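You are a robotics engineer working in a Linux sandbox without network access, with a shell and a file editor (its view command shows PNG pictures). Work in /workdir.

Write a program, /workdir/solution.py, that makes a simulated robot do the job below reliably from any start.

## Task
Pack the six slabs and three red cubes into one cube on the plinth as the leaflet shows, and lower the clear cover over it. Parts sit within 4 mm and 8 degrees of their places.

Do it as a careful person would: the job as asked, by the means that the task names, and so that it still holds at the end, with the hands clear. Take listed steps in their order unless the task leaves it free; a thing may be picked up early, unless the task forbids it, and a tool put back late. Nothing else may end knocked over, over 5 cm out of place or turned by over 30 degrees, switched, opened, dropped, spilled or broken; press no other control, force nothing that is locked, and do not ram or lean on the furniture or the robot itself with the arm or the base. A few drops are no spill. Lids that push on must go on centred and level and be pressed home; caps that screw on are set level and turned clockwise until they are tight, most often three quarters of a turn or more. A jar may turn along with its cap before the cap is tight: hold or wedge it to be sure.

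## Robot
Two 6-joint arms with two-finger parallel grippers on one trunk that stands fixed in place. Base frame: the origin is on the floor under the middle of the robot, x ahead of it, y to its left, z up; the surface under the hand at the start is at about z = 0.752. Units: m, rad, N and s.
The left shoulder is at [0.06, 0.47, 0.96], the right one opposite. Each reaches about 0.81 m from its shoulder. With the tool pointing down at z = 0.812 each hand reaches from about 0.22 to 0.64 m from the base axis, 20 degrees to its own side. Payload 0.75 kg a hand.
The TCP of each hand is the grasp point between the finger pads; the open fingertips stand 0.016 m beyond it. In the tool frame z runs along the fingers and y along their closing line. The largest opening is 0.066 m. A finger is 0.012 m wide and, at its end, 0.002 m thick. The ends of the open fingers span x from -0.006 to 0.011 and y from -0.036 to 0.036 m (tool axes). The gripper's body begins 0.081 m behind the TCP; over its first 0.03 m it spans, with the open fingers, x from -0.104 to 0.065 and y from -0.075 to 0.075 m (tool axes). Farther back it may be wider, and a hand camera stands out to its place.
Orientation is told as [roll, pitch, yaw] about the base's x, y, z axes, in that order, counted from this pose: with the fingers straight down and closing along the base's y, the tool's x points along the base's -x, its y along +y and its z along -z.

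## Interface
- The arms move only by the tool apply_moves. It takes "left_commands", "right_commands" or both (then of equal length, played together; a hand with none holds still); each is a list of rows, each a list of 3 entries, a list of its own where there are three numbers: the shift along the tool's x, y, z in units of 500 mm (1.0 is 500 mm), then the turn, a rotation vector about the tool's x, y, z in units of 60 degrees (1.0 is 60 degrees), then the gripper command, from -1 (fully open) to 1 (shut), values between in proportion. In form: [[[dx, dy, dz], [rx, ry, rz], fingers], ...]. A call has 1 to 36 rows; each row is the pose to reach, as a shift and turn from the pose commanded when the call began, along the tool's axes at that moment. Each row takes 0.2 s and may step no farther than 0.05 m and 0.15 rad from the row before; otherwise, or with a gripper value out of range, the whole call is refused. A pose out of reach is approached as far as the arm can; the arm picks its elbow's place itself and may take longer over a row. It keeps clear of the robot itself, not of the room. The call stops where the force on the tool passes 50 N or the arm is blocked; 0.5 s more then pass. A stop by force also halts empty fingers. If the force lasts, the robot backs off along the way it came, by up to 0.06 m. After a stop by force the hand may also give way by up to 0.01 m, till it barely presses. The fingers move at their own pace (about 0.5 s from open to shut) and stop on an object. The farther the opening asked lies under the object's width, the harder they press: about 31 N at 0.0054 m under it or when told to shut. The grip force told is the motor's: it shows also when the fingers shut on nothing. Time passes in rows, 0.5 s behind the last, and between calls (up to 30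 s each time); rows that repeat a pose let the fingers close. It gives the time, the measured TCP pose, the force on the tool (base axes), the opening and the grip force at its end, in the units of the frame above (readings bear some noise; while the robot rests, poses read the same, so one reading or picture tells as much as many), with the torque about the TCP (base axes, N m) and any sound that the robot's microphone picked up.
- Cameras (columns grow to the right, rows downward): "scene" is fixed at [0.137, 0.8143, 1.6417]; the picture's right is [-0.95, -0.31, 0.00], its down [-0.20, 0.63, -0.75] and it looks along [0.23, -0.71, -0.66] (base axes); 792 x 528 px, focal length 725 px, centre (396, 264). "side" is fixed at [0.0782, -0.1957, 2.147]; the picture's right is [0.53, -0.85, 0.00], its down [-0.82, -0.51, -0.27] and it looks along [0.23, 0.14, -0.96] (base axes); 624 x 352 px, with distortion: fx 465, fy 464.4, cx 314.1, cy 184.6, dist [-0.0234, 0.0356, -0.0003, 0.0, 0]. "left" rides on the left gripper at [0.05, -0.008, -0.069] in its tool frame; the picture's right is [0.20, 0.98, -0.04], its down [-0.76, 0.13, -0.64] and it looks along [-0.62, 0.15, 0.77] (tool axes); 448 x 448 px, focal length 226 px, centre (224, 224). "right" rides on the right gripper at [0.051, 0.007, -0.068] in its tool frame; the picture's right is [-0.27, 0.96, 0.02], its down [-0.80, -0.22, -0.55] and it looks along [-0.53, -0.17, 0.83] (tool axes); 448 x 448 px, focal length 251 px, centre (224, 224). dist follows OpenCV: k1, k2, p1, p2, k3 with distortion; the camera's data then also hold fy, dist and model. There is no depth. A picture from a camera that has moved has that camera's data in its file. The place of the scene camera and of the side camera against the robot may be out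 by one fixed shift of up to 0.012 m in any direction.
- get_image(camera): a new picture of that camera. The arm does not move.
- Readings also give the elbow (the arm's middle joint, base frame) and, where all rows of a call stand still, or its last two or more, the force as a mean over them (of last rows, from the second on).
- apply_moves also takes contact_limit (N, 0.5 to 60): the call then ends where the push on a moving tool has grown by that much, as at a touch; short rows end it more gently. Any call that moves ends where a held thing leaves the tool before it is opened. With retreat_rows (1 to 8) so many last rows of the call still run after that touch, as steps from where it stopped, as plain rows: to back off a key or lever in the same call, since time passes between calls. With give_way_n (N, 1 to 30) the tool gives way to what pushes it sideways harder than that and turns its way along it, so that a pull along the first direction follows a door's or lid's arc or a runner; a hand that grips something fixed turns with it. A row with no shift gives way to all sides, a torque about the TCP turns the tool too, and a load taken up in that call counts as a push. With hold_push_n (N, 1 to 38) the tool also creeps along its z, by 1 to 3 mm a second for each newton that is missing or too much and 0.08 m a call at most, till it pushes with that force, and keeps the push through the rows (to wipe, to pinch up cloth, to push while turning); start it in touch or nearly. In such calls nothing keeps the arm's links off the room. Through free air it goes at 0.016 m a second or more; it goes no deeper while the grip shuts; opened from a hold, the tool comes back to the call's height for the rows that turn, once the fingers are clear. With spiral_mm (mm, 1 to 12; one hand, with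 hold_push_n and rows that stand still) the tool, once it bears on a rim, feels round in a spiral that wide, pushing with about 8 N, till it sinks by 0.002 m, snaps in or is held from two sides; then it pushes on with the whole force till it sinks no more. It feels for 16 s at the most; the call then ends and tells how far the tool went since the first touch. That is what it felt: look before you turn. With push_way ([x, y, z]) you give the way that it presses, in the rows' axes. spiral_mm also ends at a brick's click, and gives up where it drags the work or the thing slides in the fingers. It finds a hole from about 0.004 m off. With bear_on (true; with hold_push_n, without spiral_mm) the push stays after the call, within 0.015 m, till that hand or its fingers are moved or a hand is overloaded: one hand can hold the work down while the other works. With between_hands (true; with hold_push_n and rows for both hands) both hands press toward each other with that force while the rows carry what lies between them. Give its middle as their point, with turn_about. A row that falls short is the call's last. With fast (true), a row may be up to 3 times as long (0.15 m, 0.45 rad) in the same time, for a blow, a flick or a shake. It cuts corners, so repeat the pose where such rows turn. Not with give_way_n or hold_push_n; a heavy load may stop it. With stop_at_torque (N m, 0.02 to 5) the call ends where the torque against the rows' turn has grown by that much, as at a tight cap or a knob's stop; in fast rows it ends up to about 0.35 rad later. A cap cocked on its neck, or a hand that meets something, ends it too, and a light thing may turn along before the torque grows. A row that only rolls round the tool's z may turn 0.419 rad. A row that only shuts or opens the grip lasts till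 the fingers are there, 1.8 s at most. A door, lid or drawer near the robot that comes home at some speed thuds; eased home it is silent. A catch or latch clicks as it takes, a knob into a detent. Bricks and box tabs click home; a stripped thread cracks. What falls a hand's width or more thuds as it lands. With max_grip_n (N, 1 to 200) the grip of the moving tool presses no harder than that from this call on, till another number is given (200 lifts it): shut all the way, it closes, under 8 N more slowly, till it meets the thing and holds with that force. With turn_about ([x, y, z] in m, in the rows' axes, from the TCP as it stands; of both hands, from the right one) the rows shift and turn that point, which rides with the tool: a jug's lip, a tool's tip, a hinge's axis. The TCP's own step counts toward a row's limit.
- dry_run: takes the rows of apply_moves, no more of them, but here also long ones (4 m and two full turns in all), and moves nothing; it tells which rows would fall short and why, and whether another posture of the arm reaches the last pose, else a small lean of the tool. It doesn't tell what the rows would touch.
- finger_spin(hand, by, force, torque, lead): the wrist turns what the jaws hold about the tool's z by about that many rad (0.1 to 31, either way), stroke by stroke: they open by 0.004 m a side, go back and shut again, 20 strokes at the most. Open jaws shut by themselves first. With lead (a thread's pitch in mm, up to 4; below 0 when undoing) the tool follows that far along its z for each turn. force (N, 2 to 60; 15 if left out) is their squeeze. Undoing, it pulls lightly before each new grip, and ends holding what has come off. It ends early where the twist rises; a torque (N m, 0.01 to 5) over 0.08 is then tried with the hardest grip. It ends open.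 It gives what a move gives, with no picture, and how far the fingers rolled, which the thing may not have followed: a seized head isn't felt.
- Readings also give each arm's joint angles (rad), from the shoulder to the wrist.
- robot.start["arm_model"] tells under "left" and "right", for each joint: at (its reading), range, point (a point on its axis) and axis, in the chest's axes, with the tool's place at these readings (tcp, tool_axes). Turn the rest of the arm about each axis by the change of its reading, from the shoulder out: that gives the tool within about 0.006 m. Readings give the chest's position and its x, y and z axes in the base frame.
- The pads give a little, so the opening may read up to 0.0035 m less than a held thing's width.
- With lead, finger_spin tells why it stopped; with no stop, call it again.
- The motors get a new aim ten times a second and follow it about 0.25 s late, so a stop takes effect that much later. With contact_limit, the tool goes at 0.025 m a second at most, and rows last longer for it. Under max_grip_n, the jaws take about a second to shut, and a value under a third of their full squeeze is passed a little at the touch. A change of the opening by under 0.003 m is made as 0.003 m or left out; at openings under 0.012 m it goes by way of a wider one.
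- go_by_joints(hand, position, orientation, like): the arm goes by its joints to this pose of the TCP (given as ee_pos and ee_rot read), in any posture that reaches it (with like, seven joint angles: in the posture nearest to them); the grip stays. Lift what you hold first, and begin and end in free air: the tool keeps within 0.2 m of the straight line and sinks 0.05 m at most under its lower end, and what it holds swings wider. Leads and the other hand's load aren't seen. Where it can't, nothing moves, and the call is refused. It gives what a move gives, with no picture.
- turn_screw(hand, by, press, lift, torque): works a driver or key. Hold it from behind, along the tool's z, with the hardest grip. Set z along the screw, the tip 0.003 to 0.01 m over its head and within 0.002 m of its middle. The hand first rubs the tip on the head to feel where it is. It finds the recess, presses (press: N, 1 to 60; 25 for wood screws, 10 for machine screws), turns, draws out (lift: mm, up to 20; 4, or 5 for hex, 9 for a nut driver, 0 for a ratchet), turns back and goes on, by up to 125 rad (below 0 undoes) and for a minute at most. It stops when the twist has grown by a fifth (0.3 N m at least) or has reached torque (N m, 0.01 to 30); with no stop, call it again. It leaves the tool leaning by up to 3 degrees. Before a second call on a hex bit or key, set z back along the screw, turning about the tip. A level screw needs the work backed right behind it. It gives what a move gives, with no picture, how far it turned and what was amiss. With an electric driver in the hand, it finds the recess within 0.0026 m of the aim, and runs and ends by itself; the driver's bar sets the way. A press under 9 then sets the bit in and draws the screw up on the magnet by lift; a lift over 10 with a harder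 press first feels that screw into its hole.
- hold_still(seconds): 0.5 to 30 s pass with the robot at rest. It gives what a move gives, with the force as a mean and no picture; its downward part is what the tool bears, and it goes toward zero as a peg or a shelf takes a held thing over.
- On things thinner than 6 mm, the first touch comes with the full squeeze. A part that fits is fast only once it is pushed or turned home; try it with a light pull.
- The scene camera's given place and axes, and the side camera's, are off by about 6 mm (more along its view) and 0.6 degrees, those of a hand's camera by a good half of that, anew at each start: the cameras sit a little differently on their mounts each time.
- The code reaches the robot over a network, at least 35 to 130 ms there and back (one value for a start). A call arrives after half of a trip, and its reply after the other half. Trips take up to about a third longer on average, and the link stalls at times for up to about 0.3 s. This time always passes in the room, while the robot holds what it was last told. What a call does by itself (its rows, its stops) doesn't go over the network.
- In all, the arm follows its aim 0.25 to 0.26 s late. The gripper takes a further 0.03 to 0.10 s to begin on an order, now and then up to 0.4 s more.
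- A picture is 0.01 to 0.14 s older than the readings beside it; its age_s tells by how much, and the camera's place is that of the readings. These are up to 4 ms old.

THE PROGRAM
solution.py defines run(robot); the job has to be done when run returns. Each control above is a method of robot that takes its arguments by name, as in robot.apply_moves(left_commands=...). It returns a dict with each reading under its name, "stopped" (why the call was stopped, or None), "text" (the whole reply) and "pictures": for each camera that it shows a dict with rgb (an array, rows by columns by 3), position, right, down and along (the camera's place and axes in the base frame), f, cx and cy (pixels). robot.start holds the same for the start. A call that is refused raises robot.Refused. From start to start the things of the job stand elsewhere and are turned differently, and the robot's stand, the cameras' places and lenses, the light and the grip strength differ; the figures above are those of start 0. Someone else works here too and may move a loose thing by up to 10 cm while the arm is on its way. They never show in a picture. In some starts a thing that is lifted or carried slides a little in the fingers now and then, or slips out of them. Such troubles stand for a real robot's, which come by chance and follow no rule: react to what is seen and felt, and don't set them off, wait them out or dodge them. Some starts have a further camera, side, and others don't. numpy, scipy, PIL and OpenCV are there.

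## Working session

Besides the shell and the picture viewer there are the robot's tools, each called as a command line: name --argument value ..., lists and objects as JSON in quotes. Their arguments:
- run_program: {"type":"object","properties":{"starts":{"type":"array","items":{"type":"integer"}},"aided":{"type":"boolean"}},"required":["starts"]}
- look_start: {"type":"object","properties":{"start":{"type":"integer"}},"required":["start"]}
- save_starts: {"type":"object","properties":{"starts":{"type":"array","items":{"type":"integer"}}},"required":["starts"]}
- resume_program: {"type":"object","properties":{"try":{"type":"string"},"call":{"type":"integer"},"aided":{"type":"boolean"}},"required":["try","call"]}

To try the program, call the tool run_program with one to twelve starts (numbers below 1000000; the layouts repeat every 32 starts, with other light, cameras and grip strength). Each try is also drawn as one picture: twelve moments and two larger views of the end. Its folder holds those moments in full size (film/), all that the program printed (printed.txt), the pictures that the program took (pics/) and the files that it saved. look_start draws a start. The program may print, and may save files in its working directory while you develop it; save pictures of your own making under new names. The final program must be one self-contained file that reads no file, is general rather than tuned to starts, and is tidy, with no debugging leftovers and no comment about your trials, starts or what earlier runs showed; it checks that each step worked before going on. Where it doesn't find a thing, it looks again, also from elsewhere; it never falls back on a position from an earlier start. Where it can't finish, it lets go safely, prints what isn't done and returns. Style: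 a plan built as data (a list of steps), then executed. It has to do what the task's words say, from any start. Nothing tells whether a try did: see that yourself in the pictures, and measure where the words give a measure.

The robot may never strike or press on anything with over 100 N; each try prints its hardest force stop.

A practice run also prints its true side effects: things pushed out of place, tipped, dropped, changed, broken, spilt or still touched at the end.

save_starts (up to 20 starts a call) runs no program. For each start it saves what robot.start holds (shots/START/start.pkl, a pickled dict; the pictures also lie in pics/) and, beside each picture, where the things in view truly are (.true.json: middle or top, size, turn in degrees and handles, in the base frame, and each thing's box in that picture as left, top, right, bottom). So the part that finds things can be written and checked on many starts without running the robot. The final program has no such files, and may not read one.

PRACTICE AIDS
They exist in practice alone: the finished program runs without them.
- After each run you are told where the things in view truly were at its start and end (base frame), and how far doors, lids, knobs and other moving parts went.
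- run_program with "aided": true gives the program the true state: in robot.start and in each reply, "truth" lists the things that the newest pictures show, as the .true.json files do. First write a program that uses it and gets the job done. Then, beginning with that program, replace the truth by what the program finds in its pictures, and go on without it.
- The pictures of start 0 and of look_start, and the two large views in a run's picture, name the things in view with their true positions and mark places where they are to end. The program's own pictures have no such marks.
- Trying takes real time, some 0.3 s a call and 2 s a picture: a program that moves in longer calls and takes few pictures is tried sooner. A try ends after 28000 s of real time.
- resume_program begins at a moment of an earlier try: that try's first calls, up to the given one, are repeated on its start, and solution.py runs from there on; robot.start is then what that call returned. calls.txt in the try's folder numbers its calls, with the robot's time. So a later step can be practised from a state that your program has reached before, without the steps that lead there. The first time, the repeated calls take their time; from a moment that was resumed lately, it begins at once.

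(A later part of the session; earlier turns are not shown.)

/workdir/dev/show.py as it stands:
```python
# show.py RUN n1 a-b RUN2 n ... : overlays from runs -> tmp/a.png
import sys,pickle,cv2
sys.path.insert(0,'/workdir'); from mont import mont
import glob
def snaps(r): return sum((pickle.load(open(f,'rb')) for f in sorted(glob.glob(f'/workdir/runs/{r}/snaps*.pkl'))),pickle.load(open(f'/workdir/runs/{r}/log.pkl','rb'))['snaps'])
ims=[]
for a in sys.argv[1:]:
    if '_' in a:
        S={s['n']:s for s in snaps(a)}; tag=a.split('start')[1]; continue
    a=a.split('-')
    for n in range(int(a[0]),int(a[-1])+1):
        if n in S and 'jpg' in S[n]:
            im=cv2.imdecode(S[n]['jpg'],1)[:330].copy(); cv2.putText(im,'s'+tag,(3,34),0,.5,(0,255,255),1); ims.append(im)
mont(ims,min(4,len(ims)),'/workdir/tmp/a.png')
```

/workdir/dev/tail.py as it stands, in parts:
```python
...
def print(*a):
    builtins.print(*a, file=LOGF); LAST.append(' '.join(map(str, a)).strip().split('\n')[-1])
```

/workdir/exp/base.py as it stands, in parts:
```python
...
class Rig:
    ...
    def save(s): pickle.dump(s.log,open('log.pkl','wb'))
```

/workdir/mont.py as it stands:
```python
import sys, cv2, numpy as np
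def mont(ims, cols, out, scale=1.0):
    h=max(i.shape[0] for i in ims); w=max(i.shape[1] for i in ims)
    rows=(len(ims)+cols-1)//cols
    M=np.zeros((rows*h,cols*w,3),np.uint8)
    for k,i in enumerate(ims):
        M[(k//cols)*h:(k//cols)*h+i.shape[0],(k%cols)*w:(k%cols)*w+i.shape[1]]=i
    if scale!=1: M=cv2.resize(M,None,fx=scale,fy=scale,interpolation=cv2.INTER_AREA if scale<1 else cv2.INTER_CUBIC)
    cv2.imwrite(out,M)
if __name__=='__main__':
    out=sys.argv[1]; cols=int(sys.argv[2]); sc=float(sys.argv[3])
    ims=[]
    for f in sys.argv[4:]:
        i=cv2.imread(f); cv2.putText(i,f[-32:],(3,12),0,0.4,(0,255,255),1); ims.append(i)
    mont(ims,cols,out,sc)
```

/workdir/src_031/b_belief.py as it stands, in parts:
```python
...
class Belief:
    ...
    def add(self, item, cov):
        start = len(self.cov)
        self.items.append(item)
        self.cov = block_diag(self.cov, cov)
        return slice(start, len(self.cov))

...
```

```bash
cd /workdir && grep -n -A60 'Setback' runs/031_start353/trace.txt | grep -e STEP -e SEEN -e TRUE -e shove | cut -c1-330; grep -B75 'Setback' runs/031_start353/trace.txt | grep -e STEP -e SEEN -e TRUE | cut -c1-330
```

```text
376-STEP lower the cover over the cube call 539 k 0.966
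387-  SEEN [361.9 11.0] cr[0.0 -0.7 0.9] y-0 t0 re[0.2 -0.7 0.5] y0 t0 re[0.0 0.0 0.0] y-0 t0 gr[-0.0 0.9 0.8] y-0 t0 bl[-0.2 -0.7 0.3] y0 t0 cr[0.1 -0.3 0.9] y0 t0 gr[0.9 -0.5 0.2] y-0 t0 bl[1.0 0.5 0.8] y-1 t0 re[1.2 0.4 0.2] y-1 t0
388-  TRUE [360.0 8.0] cr[-0.1 -0.4 -0.3] y0 t0 re[0.3 -0.6 -0.3] y0 t0 re[1.0 0.2 -0.5] y0 t0 gr[0.1 0.5 0.1] y0 t0 bl[0.7 -0.7 0.1] y-1 t0 cr[0.3 -0.5 -0.7] y-0 t0 gr[1.1 -1.3 -0.1] y0 t0 bl[1.5 0.1 -0.1] y-1 t0 re[0.9 -0.2 -0.7] y-1 t0
434-  SEEN [362.2 11.2] cr[0.0 -0.5 0.9] y-0 t0 re[0.2 -0.7 0.5] y0 t0 re[-0.0 0.0 0.0] y0 t0 gr[-0.0 0.9 0.8] y-0 t0 bl[-0.2 -0.7 0.3] y0 t0 cr[0.4 -0.9 1.0] y-0 t0 gr[0.9 -0.4 0.2] y-0 t0 bl[1.2 -1.0 0.7] y-0 t0 re[1.3 -0.5 0.2] y-1 t0 co[0.9 -0.5 0.3] y0 t1
435-  TRUE [360.0 8.0] cr[0.1 -1.4 -0.3] y0 t0 re[0.3 -0.6 -0.3] y0 t0 re[1.2 -0.8 -0.5] y0 t0 gr[0.5 -1.5 0.1] y0 t0 bl[0.7 -0.7 0.1] y0 t0 cr[0.5 -1.5 -0.7] y-1 t0 gr[1.1 -1.3 -0.1] y-1 t0 bl[0.9 -2.1 -0.1] y-1 t0 re[1.1 -1.1 -0.7] y-1 t0 co[1.2 -0.8 -0.5] y0 t0
  SEEN [361.6 10.7] cr[0.0 -0.7 0.9] y-0 t0 re[0.2 -0.7 0.5] y0 t0 re[0.0 0.0 0.0] y0 t0 gr[-0.1 0.9 0.8] y-0 t0 bl[-0.2 -0.8 0.3] y0 t0 cr[-0.1 -0.6 0.9] y1 t0 gr[0.5 -1.1 0.1] y-1 t0 bl[0.7 0.2 0.7] y-0 t0 re[0.8 0.1 0.0] y-1 t0
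  TRUE [360.0 8.0] cr[-0.1 -0.4 -0.3] y0 t0 re[0.3 -0.6 -0.3] y0 t0 re[1.0 0.2 -0.5] y0 t0 gr[0.1 0.5 0.1] y0 t0 bl[0.7 -0.7 0.1] y-1 t0 cr[0.3 -0.5 -0.7] y-0 t0 gr[1.1 -1.3 -0.1] y0 t0 bl[1.5 0.1 -0.1] y-1 t0 re[0.9 -0.2 -0.7] y-1 t0
STEP lower the cover over the cube call 478 k 0.966
```

```bash
cd /workdir && OPENBLAS_NUM_THREADS=1 python3 dev/show.py 031_start365 7 10 14 20 24 42 | tail -3; cat src/c_vision.py
```

```text
# ------------------------------------------------------------------------------------ vision

# For each contrast bit, the mix of the logarithms of red, green and blue that shows it.
MIXES = np.float32([(0.2, 0.2, 0.2), (-0.2, -0.2, -0.2), (1, -0.9, 0), (-0.6, 1.1, -0.4),
                    (-0.6, 0.1, 0.6), (0, 0.7, -0.6)])
HALF_SURE = 0.025
DIRECTIONS = 12
CREASE = 0.25
SIGHT = 0.35
SUNK = -8 * MM  # a fit that reaches so far into the table is wrong

# How a thing moves against the tool as the fingers shut on it, and as it slides between them.
GRASP = np.diag([0.5 * MM, 1 * MM, 0.5 * MM, 1.2 * DEG, 0.5 * DEG, 1.5 * DEG]) ** 2
SLIP = np.diag([0.7 * MM, 0.1 * MM, 0.7 * MM, 0.2 * DEG, 1.2 * DEG, 0.2 * DEG]) ** 2

# Limits of hue (degrees), saturation and brightness for the upper face of each kind of thing.
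COLOURS = {"red": ((-25, 0.17, 0.38), (33, 1, 1)), "green": ((62, 0.12, 0.3), (165, 1, 1)),
           "blue": ((185, 0.15, 0.36), (240, 1, 1)), "cream": ((0, 0, 0.55), (105, 0.56, 1)),
           "plinth": ((-3, 0.27, 0.25), (48, 0.8, 1)), "cover": ((-3, 0.24, 0.38), (48, 0.9, 1)),
           "board": ((230, 0.04, 0.12), (372, 0.38, 0.8))}
BROWNER = 9  # by so many degrees of hue a wooden cube differs from a red one, at least

# What a new find must reach: the share of its edges in sight, the share of those that the picture
# bears out, the number of such edges, and the share of its upper face that has its colour.
PROOF = {"board": (0.5, 0.8, 8, 0.45), "plinth": (0.75, 0.8, 6, 0.6), "cover": (0.7, 0.8, 6, 0.8),
         "block": (0.8, 0.87, 4, 0.8)}

Samples = namedtuple("Samples", "points normals contrast weight owner edge")
Match = namedtuple("Match", "share found edges")
UNSEEN = Match(0, 0, 0)


def pooled(matches):
    shares, found, edges = np.transpose(matches)
    return Match(shares.max(), np.average(found, weights=shares + 1e-9), edges.sum())


def edge_sight(form, size, eyes):
    """For eyes in a shape's frame and each edge: how surely it shows, its normal, its bevel's shift.

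    The normal stands on the plane through the eye and the edge, toward the edge's first face. An
    outline shows surely; a crease between two faces shows only if they are lit differently.
    """
    edges = form.edges
    along = unit(edges.end - edges.start)
    rays = (edges.start + edges.end) / 2 * size - eyes[..., None, :]
    normals = unit(np.cross(along, rays))
    first, second = (normals * edges.wing).sum(-1), (normals * edges.other).sum(-1)
    outline = first * second > 0
    crease = ((rays * (edges.wing + edges.other)).sum(-1) > 0) & (along[:, 2] == 0)
    shows = np.maximum(outline, CREASE * crease) * (abs(second) * edges.depth > 0.018 * norm(rays, axis=-1))
    outer = np.where((abs(first) < abs(second))[..., None], edges.wing, edges.other)
    offsets = np.where(outline[..., None], outer, (edges.wing + edges.other) / 2)
    return shows, normals * np.sign(first)[..., None], offsets * edges.bevel[:, None]


class View:
    """One picture of a hand camera."""

    def __init__(self, picture, hand):
        self.hand, self.camera = hand, hand.camera
        self.focal, self.centre = picture["f"], np.array([picture["cx"], picture["cy"]]) - 0.5
        self.colours = cv2.GaussianBlur(np.float32(picture["rgb"]), (0, 0), 0.7)
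        self.logs = np.log(self.colours + 20)
        self.hsv = cv2.cvtColor(cv2.GaussianBlur(self.colours / 255, (0, 0), 1), cv2.COLOR_RGB2HSV)
        slopes = np.array([[cv2.Sobel(self.logs @ mix, -1, *order) / 8 for order in ((1, 0), (0, 1))]
                           for mix in MIXES])
        steepness = norm(slopes, axis=1, keepdims=True)
        self.slopes = slopes * steepness / (steepness ** 2 + HALF_SURE ** 2)
        self.maps = {}
        fingers = [carry(hand.tool.place(), finger_points(hand.opening, side, (0, 0.065)))
                   for side in (-1, 1)]
        self.free = 1 - self.paint(fingers, 5)

    def eye(self):
        return self.camera.place()[:3, 3]

    def project(self, points):
        local = carry(inverse(self.camera.place()), points)
        return local[..., :2] * self.focal / np.maximum(local[..., 2:], 0.005) + self.centre

    def land(self, pixels, height):
        """Where the rays through pixels meet a level plane; flat and long rays are left out."""
        rays = np.c_[pixels - self.centre, np.full(len(pixels), self.focal)]
        rays = unit(rays) @ self.camera.place()[:3, :3].T
        drop = self.eye()[2] - height
        rays = rays[-rays[:, 2] > max(0.55, drop / SIGHT)]
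        return self.eye() - rays * drop / rays[:, 2:]

    def paint(self, hulls, margin):
        """A mask of the convex hulls of these sets of points."""
        mask = np.zeros(self.logs.shape[:2], np.float32)
        for points in hulls:
            cv2.fillConvexPoly(mask, cv2.convexHull(np.int32(self.project(points).round())), 1)
        return cv2.dilate(mask, np.ones((2 * margin + 1,) * 2))

    def coloured(self, kind):
        low, high = np.float32(COLOURS[kind])
        return ((self.hsv - low) % 360 < high - low + 0.01).all(2) * self.free

    @staticmethod
    def read(image, pixels):
        """The image's values at an array of places; 0 outside."""
        places = np.float32(pixels).reshape(-1, 2)
        padded = np.resize(places, (len(places) // 1024 + 1, 1024, 2))
        values = cv2.remap(image, padded, None, cv2.INTER_LINEAR).reshape((-1,) + image.shape[2:])
        return values[:len(places)].reshape(pixels.shape[:-1] + image.shape[2:])

    def edge_map(self, contrast, direction, blur):
        """How much each pixel's neighbourhood looks like an edge of this kind."""
        if (contrast, direction) not in self.maps:
            angle = np.float32(2 * np.pi * direction / DIRECTIONS)
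            rise = np.max([slope[0] * np.cos(angle) + slope[1] * np.sin(angle)
                           for slope, bit in zip(self.slopes, CONTRAST_BITS) if contrast & bit], 0)
            rise = np.square(np.square(np.maximum(rise, 0))) * (1 if contrast == DARK else self.free)
            self.maps[contrast, direction] = np.uint8(255 * rise)
        if (contrast, direction, blur) not in self.maps:
            self.maps[contrast, direction, blur] = cv2.GaussianBlur(self.maps[contrast, direction], (0, 0), blur)
        return self.maps[contrast, direction, blur]

    def likeness(self, points, normals, contrast, blur):
        """For each edge, how well the picture agrees with it at each of its points."""
        across = normals @ self.camera.place()[:3, :2]
        turns = np.arctan2(across[:, 1], across[:, 0]) / (2 * np.pi)
        keys = contrast * DIRECTIONS + np.int32(np.round(turns * DIRECTIONS)) % DIRECTIONS
        pixels, scores = self.project(points), np.zeros(points.shape[:2])
        for key in np.unique(keys):
            scores[keys == key] = self.read(self.edge_map(*divmod(key, DIRECTIONS), blur), pixels[keys == key])
        return scores

    def measure(self, samples, reach):
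        """For each sample: how many pixels off its edge lies, how sure that is, pixels per metre."""
        camera = self.camera.place()
        across = samples.normals @ camera[:3, :2]
        gain = self.focal / norm(across, axis=1) / carry(inverse(camera), samples.points)[:, 2]
        across = unit(across)[:, None]
        steps = np.arange(-reach - 1, reach + 1.1, 0.5)
        line = self.project(samples.points)[:, None] + across * steps[:, None]
        along = across[..., ::-1] * (1, -1)
        profile = np.mean([self.read(self.colours, line + along * k) for k in (-1.5, 0, 1.5)], 0)
        rise = np.log((profile[:, 3:-1] + 20) / (profile[:, 1:-3] + 20))
        rise = np.maximum(rise @ MIXES.T * (samples.contrast[:, None, None] & CONTRAST_BITS > 0), 0).max(2)
        steep = norm(profile[:, 2:] - profile[:, :-2], axis=2)
        before, peak, after = steep[:, :-2], steep[:, 1:-1], steep[:, 2:]
        rise = rise * ((peak >= before) & (peak > after) & (peak > 2))
        places = steps[2:-2] + 0.25 * (after - before) / np.maximum(2 * peak - before - after, 1e-3)
        best = np.arange(len(rise)), (rise * np.exp(-(steps[2:-2] / reach) ** 2)).argmax(1)
        sure = rise[best] ** 4 / (rise[best] ** 4 + HALF_SURE ** 4)
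        return np.clip(places[best], -reach, reach), sure, gain


class Scene:
    """The things of the job, as the hand cameras have seen them."""

    def __init__(self, belief):
        self.belief, self.random = belief, np.random.default_rng(0)
        self.sought = None
        self.table = Frame(belief, None, pose(TABLE_GUESS * Z), spread(0, 8, 0, 0))
        self.size = Value(belief, np.ones(3), np.full((3, 3), 0.04 ** 2))
        board_size = Value(belief, np.ones(3), np.diag([0.05, 0.05, 0]) ** 2)
        self.bodies = [Body(kind, self.table, FORMS[kind][0], board_size if kind == "board" else self.size)
                       for kind, count in KIT.items() for _ in range(count)]
        self.plinth, self.cover = (body for body in self.bodies if body.kind in ("plinth", "cover"))

    def known(self, *kinds):
        return [body for body in self.bodies if body.known and (body.kind in kinds or not kinds)]

    def riders(self, carrier):
        return [body for body in self.known() if body.parent is carrier]

    def footing(self, body):
        """How high a body's lowest corner is above the table."""
        return carry(body.place(), body.corners())[:, 2].min() - self.table.place()[2, 3]

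    def sample(self, view, bodies):
        """Points on the edges of these bodies that nothing hides, and each body's share in sight."""
        eye, parts = view.eye(), []
        for owner, body in enumerate(bodies):
            place, size, edges = body.place(), body.size.value, body.shape.edges
            shows, normals, offsets = edge_sight(body.shape, size, carry(inverse(place), eye))
            starts, ends = (carry(place, points * size + offsets) for points in edges[:2])
            lengths = norm(unit(starts - eye) - unit(ends - eye), axis=1) * view.focal
            counts = np.minimum(np.int32(lengths / 4), 30) * (shows > 0)
            edge = np.repeat(np.arange(len(counts)), counts)
            part = (np.arange(len(edge)) - (np.cumsum(counts) - counts)[edge] + 1) / (counts[edge] + 1)
            weight = shows[edge] if body.parent is view.hand.tool and body.kind in HUES else np.ones(len(edge))
            parts.append(Samples(starts[edge] + (ends - starts)[edge] * part[:, None],
                                 normals[edge] @ place[:3, :3].T, edges.contrast[edge] | DARK * (weight < 1),
                                 weight, np.full(len(edge), owner), 100 * owner + edge))
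        points, _, contrast, _, owner, _ = columns = list(map(np.concatenate, zip(*parts)))
        pixels = view.project(points)
        shown = (abs(pixels - view.centre) < view.centre - 6).all(1)
        shown &= (contrast == DARK) | (view.read(view.free, pixels) > 0.99) & ~self.hidden(eye, points, bodies, owner)
        total = np.maximum(np.bincount(owner, minlength=len(bodies)), 1)
        return (Samples(*(column[shown] for column in columns)),
                np.bincount(owner[shown], minlength=len(bodies)) / total)

    def hidden(self, eye, points, bodies, owner):
        """Which of the points lie behind their own body's main solid, or behind or just past another body."""
        hidden, lengths = np.zeros(len(points), bool), norm(points - eye, axis=1)
        for index, body in enumerate(bodies + [other for other in self.known() if other not in bodies]):
            inward, own = inverse(body.place()), owner == index
            origin, rays = carry(inward, eye), (points - eye) @ inward[:3, :3].T + 1e-12
            growth, last = np.where(own, -0.8, 1)[:, None] * MM, 1 - np.where(own, 1.5, 7) * MM / lengths
            for rank, (middle, half) in enumerate(body.shape.solids * body.size.value):
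                near, far = ((middle - origin + sign * np.sign(rays) * (half + growth)) / rays for sign in (-1, 1))
                hidden |= (near.max(1) < np.minimum(far.min(1), last)) & (far.min(1) > 0) & (~own | (rank == 0))
        return hidden

    def leverage(self, view, bodies, samples):
        """How each sample moves against the camera with each entry of the filter's state."""
        slopes, camera = np.zeros(samples.points.shape + (len(self.belief.cov),)), view.camera.motion()
        for owner, body in enumerate(bodies):
            own, place, motion = samples.owner == owner, body.place(), body.motion() - camera
            points = samples.points[own]
            growth = place[:3, :3] * (carry(inverse(place), points) / body.size.value)[:, None]
            slopes[own] = (motion[:3] + np.cross(points[:, None], np.eye(3)) @ motion[3:]
                           + growth @ body.size.rows())
        return slopes

    def align(self, view, bodies, cov):
        """Moves the belief, within a covariance, to where the bodies' edges suit the picture best.

        Random trials are drawn along the directions that show most, then narrowed to the best.
        """
        change, (variances, axes) = np.zeros(len(cov)), np.linalg.eigh(cov)
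        basis = axes * np.sqrt(np.maximum(variances, 0))
        for _ in range(9):
            samples = self.sample(view, bodies)[0]
            samples = Samples(*(column[::len(column) // 300 + 1] for column in samples))
            if len(samples.points) < 10:
                break
            slopes = self.leverage(view, bodies, samples)
            gain = view.focal / norm(samples.points - view.eye(), axis=1) / np.sqrt(len(slopes))
            _, sizes, modes = np.linalg.svd(np.einsum("n,ni,nij->nj", gain, samples.normals, slopes) @ basis, False)
            if norm(sizes) < 0.8:
                break
            basis = basis @ modes[:9].T
            trials = self.random.standard_normal((9, 700))
            points = samples.points[:, None] + (slopes @ basis @ trials).transpose(0, 2, 1)
            blur = 6 if norm(sizes) > 7 else 3 if norm(sizes) > 2.5 else 1.2
            scores = samples.weight @ view.likeness(points, samples.normals, samples.contrast, blur)
            best = trials[:, np.argsort(-scores)[:25]]
            self.belief.correct(basis @ best.mean(1))
            change += basis @ best.mean(1)
            basis = basis @ np.linalg.cholesky(np.cov(best) + 0.1 * np.eye(9))
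        return change

    def match(self, view, bodies, cov=None):
        """Fits the belief to the bodies' edges in a view and tells how well each was found."""
        before = self.belief.state()
        change = self.align(view, bodies, before[1] if cov is None else cov)
        for reach in (5, 4, 3, 2.5, 2.5):
            samples, shares = self.sample(view, bodies)
            if len(samples.points) < 8:
                self.belief.restore(before)
                return [UNSEEN] * len(bodies)
            misses, sure, gain = view.measure(samples, reach)
            rows = np.einsum("n,ni,nij->nj", gain, samples.normals, self.leverage(view, bodies, samples))
            left, variances = misses, 0.4 + 0.1 * np.bincount(samples.edge)[samples.edge]
            for _ in range(3):
                weights = sure / (1 + (2.5 * left / reach) ** 2) ** 2 / variances
                target, after = self.belief.solve(rows, misses + rows @ change, weights)
                left = misses - rows @ (target - change)
            self.belief.correct(target - change)
            change = target
        self.belief.cov = after
        hits, matches = sure * (abs(left) < 1.5), [UNSEEN] * len(bodies)
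        for owner, share in enumerate(shares):
            own = samples.owner == owner
            if own.sum() >= 8:
                edges = sum(hits[samples.edge == edge].mean() > 0.5 for edge in set(samples.edge[own]))
                matches[owner] = Match(share, np.average(hits[own], weights=samples.weight[own]), edges)
        return matches

    @staticmethod
    def top_pixels(view, body, places, count):
        """For each pose of a body, a grid of pixels on the patch that shows its colour."""
        middle, half = body.shape.patch
        probes = (grid(*[np.linspace(-0.65, 0.65, count)] * 2, (0,)) * half + middle) * body.size.value
        return view.project(probes @ places[:, :3, :3].transpose(0, 2, 1) + places[:, None, :3, 3])

    def plausible(self, view, body):
        """Whether a body's upper face has its colour, and a block's is plain and borne by something."""
        pixels, = self.top_pixels(view, body, body.place()[None], 9)
        trace("plausible", body, view.read(view.coloured(body.kind), pixels).mean(), np.ptp(view.read(view.logs, pixels), axis=0).max(), self.footing(body))
        return (view.read(view.coloured(body.kind), pixels).mean() >= PROOF.get(body.kind, PROOF["block"])[3]
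                and (body.kind not in HUES or np.ptp(view.read(view.logs, pixels), axis=0).max() < 0.42)
                and (SUNK < self.footing(body) < 24 * MM or self.over_plinth(body.place()[:2, 3]))
                and (body.kind != "red" or self.hue(view, body) < self.reddest(view.hand) + BROWNER))

    @staticmethod
    def hue(view, body):
        """The hue of a reddish body where its colour is fullest: glare makes red look pale and brown."""
        pixels = view.project(carry(body.place(), grid(*[np.linspace(-0.7, 0.7, 5)] * 3) * body.half())).round()
        hues, saturations, _ = ((view.read(view.hsv, pixels) + 180) % 360 - 180).T
        return np.median(hues[np.argsort(-saturations * view.read(view.free, pixels) * (abs(hues) < 45))[:20]])

    def reddest(self, hand):
        """The least hue that one of the red cubes has for this hand's camera."""
        return min((np.median(body.hues[hand]) for body in self.known("red") if hand in body.hues), default=np.inf)

    def weed_out(self, view, seen):
        """Forgets a body that seems sunk, and a cube that is browner than the red ones in all views."""
        cubes = [body for body, match in seen.items()
                 if body.kind == "red" and body.parent is self.table and match.share > 0.9]
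        for body in cubes:
            body.hues.setdefault(view.hand, []).append(self.hue(view, body))
        for body in cubes:
            body.known = any(min(hues) < self.reddest(hand) + BROWNER for hand, hues in body.hues.items())
        for body in seen:
            body.known = body.known and self.footing(body) > SUNK
            trace("weed", body)

    def over_plinth(self, spots):
        return self.plinth.known & (norm(spots - self.plinth.place()[:2, 3], axis=-1) < 0.08)

    def guesses(self, view, body):
        """Likely shapes and poses of a body in a view, from its colour and its edges.

        A body that is sought may lie on another face, or higher up on the plinth.
        """
        taken = view.paint([carry(other.place(), other.corners()) for other in self.known()
                            if other.kind == body.kind or other.kind in HUES], 0)
        mask = cv2.erode(view.coloured(body.kind) * (1 - taken), np.ones((5, 5)))
        pixels, size, found = np.argwhere(mask[::2, ::2])[:, ::-1] * 2.0, body.size.value, []
        levels = [0] if body.kind in FLAT else np.array([9, 23, 45, 68]) * MM
        stances = list(itertools.product(FORMS[body.kind], levels))
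        for body.shape, level in stances if body.kind == self.sought else stances[:1]:
            middle = self.table.place()[2, 3] + level + body.half()[2]
            spots = view.land(pixels, middle + body.shape.patch[0][2] * size[2])[:, :2]
            within = ((spots > WORK_AREA[0]) & (spots < WORK_AREA[1])).all(1)
            spots = spots[within & (self.over_plinth(spots) | (level == levels[0]))]
            if len(spots):
                found += self.best_poses(view, body, spots, middle)
        found = [guess[1:] for guess in sorted(found, key=lambda guess: -guess[0]) if guess[0] > 0]
        return found[:14 if body.kind == self.sought else 6]

    def best_poses(self, view, body, spots, height):
        """The few level poses near these spots that suit a view best: score, shape and pose."""
        form, size = body.shape, body.size.value
        step = 2.5 * MM + form.half.max() / 30
        span = (360 if form.patch[0][0] else 90 if form.half[0] == form.half[1] else 180) * DEG
        spots = np.unique(np.round(spots / step), axis=0) * step
        yaws = heading_of(body.place()[:3, 0]) + np.arange(-span / 2, span / 2, 1.2 * step / form.half.max())
        places = np.tile([pose(height * Z, rotation(yaw * Z)) for yaw in yaws], (len(spots), 1, 1))
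        places[:, :2, 3] = np.repeat(spots, len(yaws), 0) - places[:, :2, :3] @ (form.patch[0] * size)
        fills = view.read(view.coloured(body.kind), self.top_pixels(view, body, places, 4)).mean(1)
        keep = np.argsort(-fills)[:8000]
        places, fills, turns = places[keep], fills[keep], yaws[keep % len(yaws)]
        middles, back = places[:, :3, 3], places[:, :3, :3].transpose(0, 2, 1)
        shows, normals, _ = edge_sight(form, size, (back @ (view.eye() - middles)[..., None])[..., 0])
        index, edge = np.nonzero(shows)
        points = np.linspace(form.edges.start, form.edges.end, 9, axis=1)[:, 1::2] * size
        likeness = view.likeness(points[edge] @ back[index] + middles[index, None], (normals @ back)[index, edge],
                                 form.edges.contrast[edge], 6 if body.kind == "board" else 3)
        scores = np.bincount(index, likeness.sum(1)) * fills
        for _ in range(5):
            best = scores.argmax()
            yield scores[best], form, places[best]
            near = norm(middles - middles[best], axis=1) < 0.5 * form.half.max()
            scores[near & (np.cos((turns - turns[best]) * 2 * np.pi / span) > 0.5)] = 0

    def find(self, view, body):
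        """Looks for a body whose place is not known. Of a doubtful sight, the place is kept as a hint."""
        body.attach(self.table)
        body.freedom, flat = body.full_freedom, body.kind in FLAT
        before, hint, results = self.belief.state(), body.value, []
        anywhere = spread(100, 0.6, 0.1, 60) if flat else spread(100, 6, 6, 60)
        near = spread(5, 0.1, 0.1, 3) if flat else spread(2, 3, 6, 6)
        for body.shape, place in self.guesses(view, body):
            body.reset(inverse(self.table.place()) @ place, anywhere)
            match, = self.match(view, [body], body.widened(near) + body.size.widened(body.size.cov()))
            trace("find", view, body, match)
            if np.all(np.array(match) >= PROOF.get(body.kind, PROOF["block"])[:3]) and self.plausible(view, body):
                results.append((match, body.shape, self.belief.state()))
            elif match.found > 0.95 and match.share > 0.4:
                hint = pose(body.value[:3, 3], hint[:3, :3])
            self.belief.restore(before)
        if not results:
            body.value = hint
            return None
        match, body.shape, state = max(results, key=lambda result: result[0].found + 0.3 * result[0].share)
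        self.belief.restore(state)
        body.known, body.seen_from, body.missed, body.hues = True, [], 0, {}
        return match

    def track(self, view):
        """Follows the known bodies that are not held, looks for the others, and returns those seen."""
        standing = [body for body in self.known() if body.parent is not view.hand.tool]
        for body in standing:
            body.loosen(body.wander(0.1))
        before, seen = self.belief.state(), dict.fromkeys(standing)
        while seen:
            matches = self.match(view, list(seen))
            trace("track", view, seen, matches)
            seen = {body: match for body, match in zip(seen, matches) if match.found > 0.55}
            if len(seen) == sum(match.share > 0 for match in matches):
                break
            self.belief.restore(before)
        for body in sorted(standing, key=lambda body: -body.half()[0]):
            if match := self.regain(view, body, seen):
                seen[body] = match
        for kind in KIT:
            for body in self.bodies:
                if body.kind == kind and not body.known:
                    if not (match := self.find(view, body)):
                        break
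                    seen[body] = match
        for body, match in seen.items():
            if match.share > 0.4 and match.found > 0.72:
                body.missed = 0
                if body.parent in seen:
                    body.parent.missed = 0
                if all(norm(eye - view.eye()) > 0.025 for eye in body.seen_from):
                    body.seen_from.append(view.eye())
        self.weed_out(view, seen)
        return seen

    def regain(self, view, body, seen):
        """Looks round about for a body, with all that it bears, if too little of it was found."""
        sight, group = view.eye() - body.place()[:3, 3], [body] + self.riders(body)
        if body.parent is self.plinth and (self.riders(view.hand.tool) or not self.plinth.known or self.plinth.missed
                                           or self.cover.parent is self.plinth and body is not self.cover):
            return None
        shares = self.sample(view, group)[1]
        first = pooled([seen.get(other, UNSEEN)._replace(share=share) for other, share in zip(group, shares)])
        if first.found > 0.75 or first.share < 0.3 or norm(sight) > SIGHT or unit(sight)[2] < 0.55:
            return None
        before, results = self.belief.state(), []
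        for amount in [3, 7] + [25] * 4 * (len(group) > 1 and not first.found):
            body.loosen(body.wander(amount))
            match = pooled(self.match(view, group))
            if match.found > max(0.72, first.found + 0.08) and match.edges >= 3 + 6 * (amount > 7):
                results.append((match.found - 0.012 * min(amount, 10), match, self.belief.state()))
            self.belief.restore(before)
        if not results:
            body.missed += not first.found and first.share > 0.6
            trace("again", view, body, first, first.found)
            return None
        _, match, state = max(results, key=lambda result: result[0])
        trace("again", view, body, match, first.found)
        self.belief.restore(state)
        return match

    def fit_held(self, views, body):
        """Fits a held body to views with different backgrounds; tells how much of it was found.

        It is taken to have slid or turned in the fingers only if that suits the views much better.
        """
        before, gripped, results = self.belief.state(), body.value, []
        slips = (0, 0), (0, 2.5), (3, 2), (5, 1), (7, 1.5), (10, 1.5), (13, 1.5)
        for (slide, amount), order in itertools.product(slips, itertools.permutations(views)):
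            body.correct(np.r_[-slide * MM * body.ground()[2, :3], 0, 0, 0])
            body.loosen(amount ** 2 * SLIP)
            found = np.mean([self.match(view, [body])[0].found for view in order[-1:] + order][1:])
            doubt = 0.07 * bool(amount) + 0.02 * norm(twist(gripped, body.value)[[0, 4]] / (MM, DEG))
            results.append((found - doubt, found, self.belief.state()))
            self.belief.restore(before)
        _, found, state = max(results, key=lambda result: result[0])
        self.belief.restore(state)
        trace("hold", body.kind, "%.2f>%.2f" % (results[0][1], found), twist(gripped, body.value) / np.repeat([MM, DEG], 3))
        return found

    def clearance(self, points, ignore=()):
        """How far points are from the nearest known body; the least over the last axis."""
        least = box_distance(points - ROBOT_PLATE[0], ROBOT_PLATE[1])
        for body in self.known():
            if body not in ignore:
                local = carry(inverse(body.place()), points)
                for middle, half in body.shape.solids * body.size.value:
                    least = np.minimum(least, box_distance(local - middle, half))
                if body.kind == "cover":
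                    least = np.minimum(least, box_distance(local, body.half()))
        return least.min(-1)
```

View /workdir/tmp/a.png

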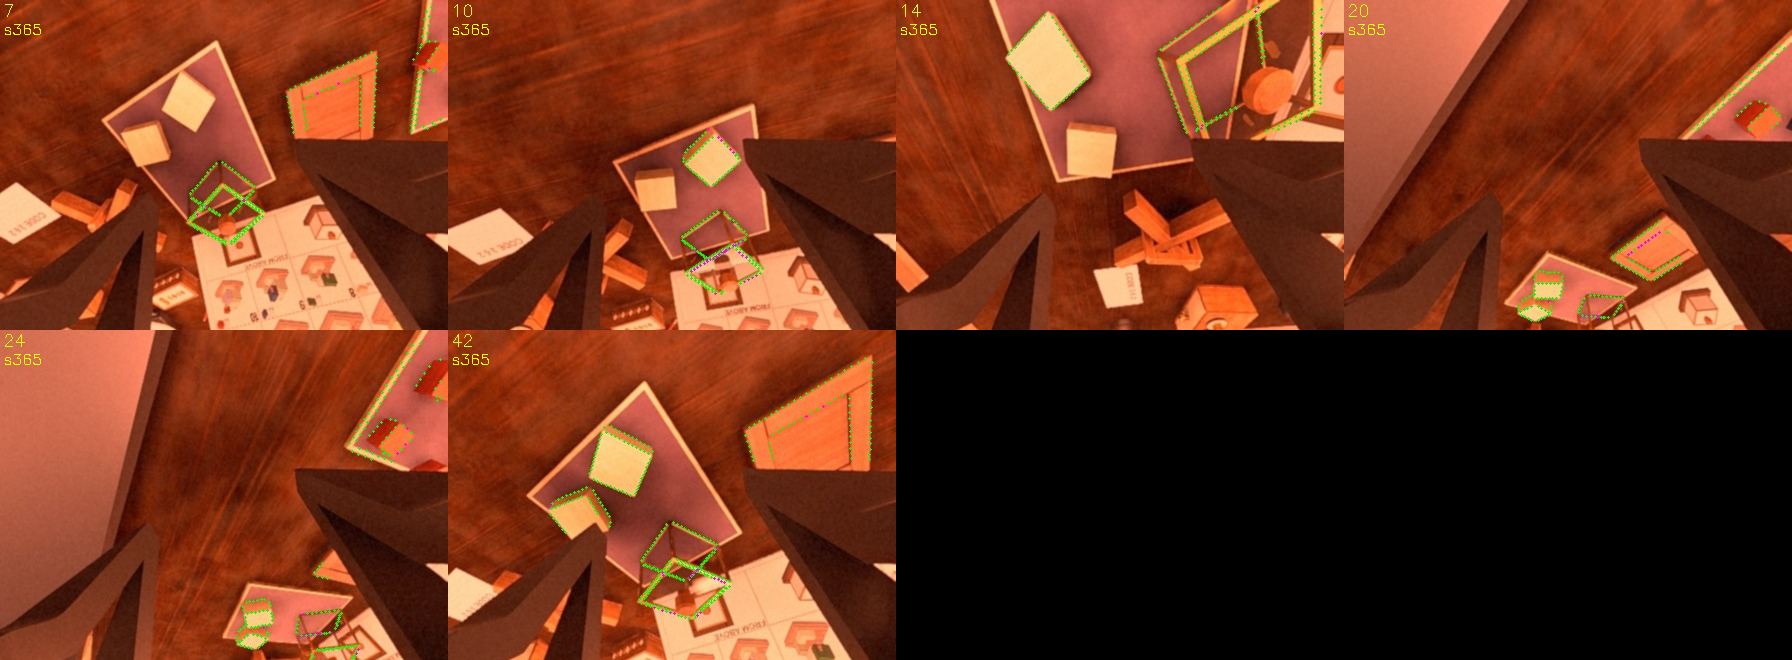

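```bash
cd /workdir && ls runs/030_start320 runs/025_start* | head -40 | tr '\n' ' '; ls -d runs/*/snaps000.pkl | wc -l; cat dev/lib.py; OPENBLAS_NUM_THREADS=1 python3 - <<'E'
from PIL import Image
import glob, numpy as np
np.set_printoptions(precision=2,suppress=True,linewidth=200)
for r in sorted(glob.glob('runs/031_start*')):
    for side in ('left','right'):
        fs=sorted(glob.glob(r+f'/pics/*_{side}.png'))[1:6]
        out=[]
        for f in fs:
            p=np.float32(Image.open(f).convert('RGB')).reshape(-1,3)
            o=np.argsort(p.min(1)); n=len(o)
            w=np.median(p[o[int(.8*n):int(.92*n)]],0)
            out.append(w)
        out=np.array(out); l=np.log(out); l-=l.mean(1,keepdims=True)
        print(r[-3:],side[0],np.median(out,0),np.median(l,0),l.std(0))
E
```

```text
runs/025_start224: calls.txt film.png printed.txt solution.py trace.txt  runs/025_start225: calls.txt film.png printed.txt solution.py trace.txt  runs/025_start227: calls.txt film.png printed.txt solution.py trace.txt  runs/025_start231: calls.txt film.png printed.txt solution.py trace.txt  runs/025_start233: calls.txt film.png printed.txt solution.py trace.txt  runs/025_start237: calls.txt film.png printed.txt solution.py 10
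import sys,glob,time,pickle,os
sys.path.insert(0,'/workdir'); sys.path.insert(0,'/workdir/exp')
TR=[]
def trace(*a): TR.append(a)
for _f in sorted(glob.glob('/workdir/'+os.environ.get('SRC','src')+'/*.py')): exec(compile(open(_f).read(),_f,'exec'))
from mont import mont
np.set_printoptions(suppress=True,linewidth=220,precision=3)
COL=dict(red=(0,0,255),green=(0,255,0),blue=(255,128,0),cream=(255,0,255),board=(255,255,0),plinth=(0,255,255),cover=(255,255,255),fingers=(0,128,255))
def draw(scene,view,text='',z=2,bodies=None):
    im=cv2.resize(np.uint8(255*(view.colours[...,::-1]/255)**.75),None,fx=z,fy=z,interpolation=cv2.INTER_CUBIC)
    B=scene.known() if bodies is None else bodies
    if B:
        S,_=scene.sample(view,B)
        if len(S.points):
            m,su,_=view.measure(S,2.5)
            for u,o,ok in zip(view.project(S.points),S.owner,(su>.5)&(abs(m)<1.5)):
                cv2.circle(im,tuple(np.int32(((u+.5)*z-.5).round()).tolist()),1,(0,255,0) if ok else (255,0,255),-1)
    cv2.putText(im,text,(3,16),0,.55,(0,255,255),1)
    return im
class Dummy:
    Refused=RuntimeError
    def __init__(s,start): s.start=start
def load_run(run):
    L=pickle.load(open(f'/workdir/runs/{run}/log.pkl','rb'))
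    import glob
    for f in sorted(glob.glob(f'/workdir/runs/{run}/snaps*.pkl')): L['snaps']+=pickle.load(open(f,'rb'))
    return L,{s['n']:s for s in L['snaps']}
def restore(L,s,job=None):
    job=job or Job(Dummy(L['start'])); it=job.belief.items
    job.belief.restore(s['state'])
    for i,p in zip(it,s['parents']):
        if p is not None: i.parent=it[p]
    for b,(k,f) in zip(job.scene.bodies,s['bodies']): b.known=k; b.shape=FORMS[b.kind][f]
    job.scene.sought=s.get('sought')
    for b,l in zip(job.scene.bodies,s.get('free',s.get('level',[]))): b.freedom=(LOOSE,LEVEL,WEDGED)[int(l)]
    for a,(ang,o) in zip(job.arms,s['arms']): a.linkage.angles=ang; a.opening=o
    job.arm=[a for a in job.arms if a.side==s['arm']][0]
    job.held=next((b for b in job.scene.bodies if b.parent is job.arm.tool),None)
    return job
def picture(s): return dict(s['pic'],rgb=cv2.imdecode(s['png'],1))
331 l [204. 201. 198.] [ 0.01  0.   -0.02] [0. 0. 0.]
331 r [213. 188. 187.] [ 0.09 -0.04 -0.05] [0.   0.   0.01]
352 l [219. 217. 214.] [ 0.01  0.   -0.01] [0.   0.   0.01]
352 r [186. 180. 163.] [ 0.05  0.02 -0.07] [0. 0. 0.]
353 l [204. 206. 193.] [ 0.01  0.02 -0.04] [0. 0. 0.]
353 r [216. 204. 184.] [ 0.07  0.01 -0.09] [0. 0. 0.]
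355 l [237. 227. 197.] [ 0.07  0.02 -0.1 ] [0.   0.   0.01]
355 r [227. 210. 201.] [ 0.07 -0.01 -0.05] [0. 0. 0.]
358 l [213. 214. 202.] [ 0.02  0.02 -0.04] [0. 0. 0.]
358 r [215. 206. 195.] [ 0.05  0.   -0.05] [0. 0. 0.]
360 l [200. 195. 189.] [ 0.03  0.   -0.03] [0. 0. 0.]
360 r [199. 182. 178.] [ 0.06 -0.02 -0.04] [0. 0. 0.]
363 l [221. 200. 172.] [ 0.1   0.02 -0.12] [0.01 0.   0.01]
363 r [203. 196. 161.] [ 0.07  0.06 -0.13] [0.01 0.   0.01]
365 l [209. 200. 192.] [ 0.04 -0.   -0.04] [0. 0. 0.]
365 r [255. 174. 111.] [ 0.4   0.02 -0.43] [0.04 0.02 0.02]
369 l [211. 196. 176.] [ 0.08  0.01 -0.09] [0. 0. 0.]
369 r [202. 190. 160.] [ 0.1   0.03 -0.13] [0. 0. 0.]
372 l [188. 181. 172.] [ 0.03  0.   -0.04] [0.01 0.   0.01]
372 r [190. 193. 178.] [ 0.01  0.03 -0.04] [0.01 0.   0.01]
```

save_starts --starts '[384,385,386,387,388,389,390,391,392,393,394,395,396,397,398,399,400,401,402,403]'

```text
shots/384: start.pkl, pics/000_scene.true.json, pics/000_right.true.json, pics/000_left.true.json, pics/000_side.true.json
shots/385: start.pkl, pics/000_scene.true.json, pics/000_right.true.json, pics/000_left.true.json, pics/000_side.true.json
shots/386: start.pkl, pics/000_scene.true.json, pics/000_right.true.json, pics/000_left.true.json, pics/000_side.true.json
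shots/387: start.pkl, pics/000_scene.true.json, pics/000_right.true.json, pics/000_left.true.json, pics/000_side.true.json
shots/388: start.pkl, pics/000_scene.true.json, pics/000_right.true.json, pics/000_left.true.json, pics/000_side.true.json
shots/389: start.pkl, pics/000_scene.true.json, pics/000_right.true.json, pics/000_left.true.json, pics/000_side.true.json
shots/390: start.pkl, 
shots/391: start.pkl, pics/000_scene.true.json, pics/000_right.true.json, pics/000_left.true.json, pics/000_side.true.json
shots/392: start.pkl, pics/000_scene.true.json, pics/000_right.true.json, pics/000_left.true.json, pics/000_side.true.json
shots/393: start.pkl, pics/000_scene.true.json, pics/000_right.true.json, pics/000_left.true.json, pics/000_side.true.json
shots/394: start.pkl, pics/000_scene.true.json, pics/000_right.true.json, pics/000_left.true.json, pics/000_side.true.json
shots/395: start.pkl, pics/000_scene.true.json, pics/000_right.true.json, pics/000_left.true.json, pics/000_side.true.json
shots/396: start.pkl, pics/000_scene.true.json, pics/000_right.true.json, pics/000_left.true.json, pics/000_side.true.json
shots/397: start.pkl, 
shots/398: start.pkl, pics/000_scene.true.json, pics/000_right.true.json, pics/000_left.true.json, pics/000_side.true.json
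shots/399: start.pkl, pics/000_scene.true.json, pics/000_right.true.json, pics/000_left.true.json, pics/000_side.true.json
shots/400: start.pkl, pics/000_scene.true.json, pics/000_right.true.json, pics/000_left.true.json, pics/000_side.true.json
shots/401: start.pkl, pics/000_scene.true.json, pics/000_right.true.json, pics/000_left.true.json, pics/000_side.true.json
shots/402: start.pkl, pics/000_scene.true.json, pics/000_right.true.json, pics/000_left.true.json, pics/000_side.true.json
shots/403: start.pkl, pics/000_scene.true.json, pics/000_right.true.json, pics/000_left.true.json, pics/000_side.true.json
```

```bash
cd /workdir && OPENBLAS_NUM_THREADS=1 python3 - <<'E'
from PIL import Image, ImageDraw
import glob, numpy as np
ims=[]
for d in sorted(glob.glob('shots/*'),key=lambda d:int(d[6:])):
    for side in ('left','right'):
        im=Image.open(d+f'/pics/000_{side}.png').convert('RGB').resize((112,112),Image.LANCZOS); ImageDraw.Draw(im).text((2,2),d[6:]+side[0],fill='yellow'); ims.append(im)
seen=set(range(16))
for f in sorted(glob.glob('runs/*/film.png')):
    n=int(f.split('start')[1].split('/')[0])
    if n in seen: continue
    seen.add(n)
    F=Image.open(f).convert('RGB')
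    im=F.crop((760,600,1160,1000)).resize((112,112),Image.LANCZOS); ImageDraw.Draw(im).text((2,2),str(n),fill='cyan'); ims.append(im)
print(len(ims))
W=Image.new('RGB',(112*16,112*((len(ims)+15)//16)))
for i,im in enumerate(ims): W.paste(im,(112*(i%16),112*(i//16)))
W.save('tmp/a.png')
E
```

```text
186
```

View /workdir/tmp/a.png

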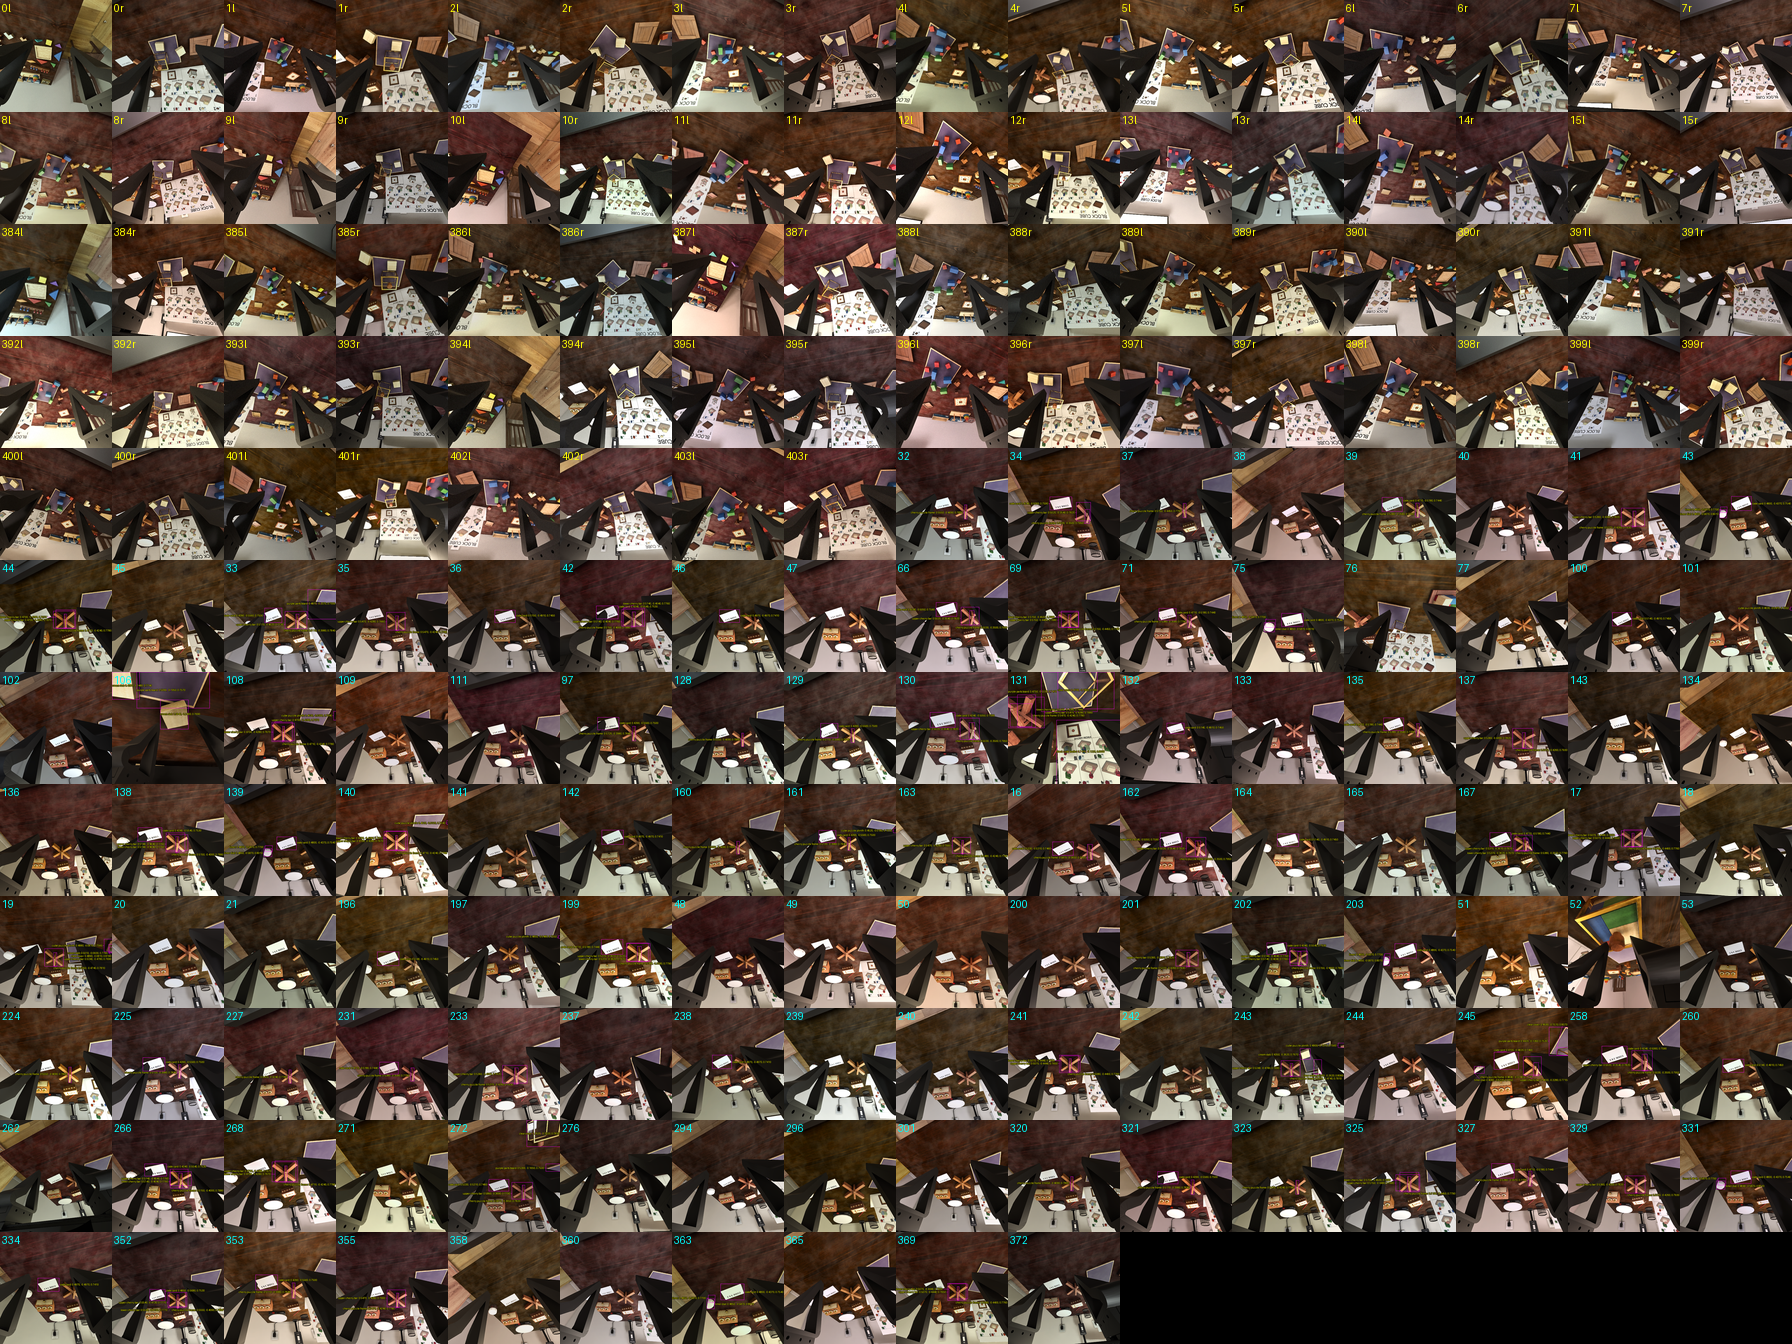

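```bash
cd /workdir && OPENBLAS_NUM_THREADS=1 python3 - <<'E'
from PIL import Image, ImageDraw
import glob, numpy as np
fs=sorted(glob.glob('runs/031_start365/pics/*_right.png')); print(len(fs))
fs=fs[:8]+fs[8::6]
W=Image.new('RGB',(150*8,150*((len(fs)+7)//8)))
for i,f in enumerate(fs):
    im=Image.open(f).convert('RGB').resize((150,150),Image.LANCZOS); ImageDraw.Draw(im).text((2,2),f.split('/')[-1][:3],fill='cyan'); W.paste(im,(150*(i%8),150*(i//8)))
W.save('tmp/a.png')
E
```

```text
130
```

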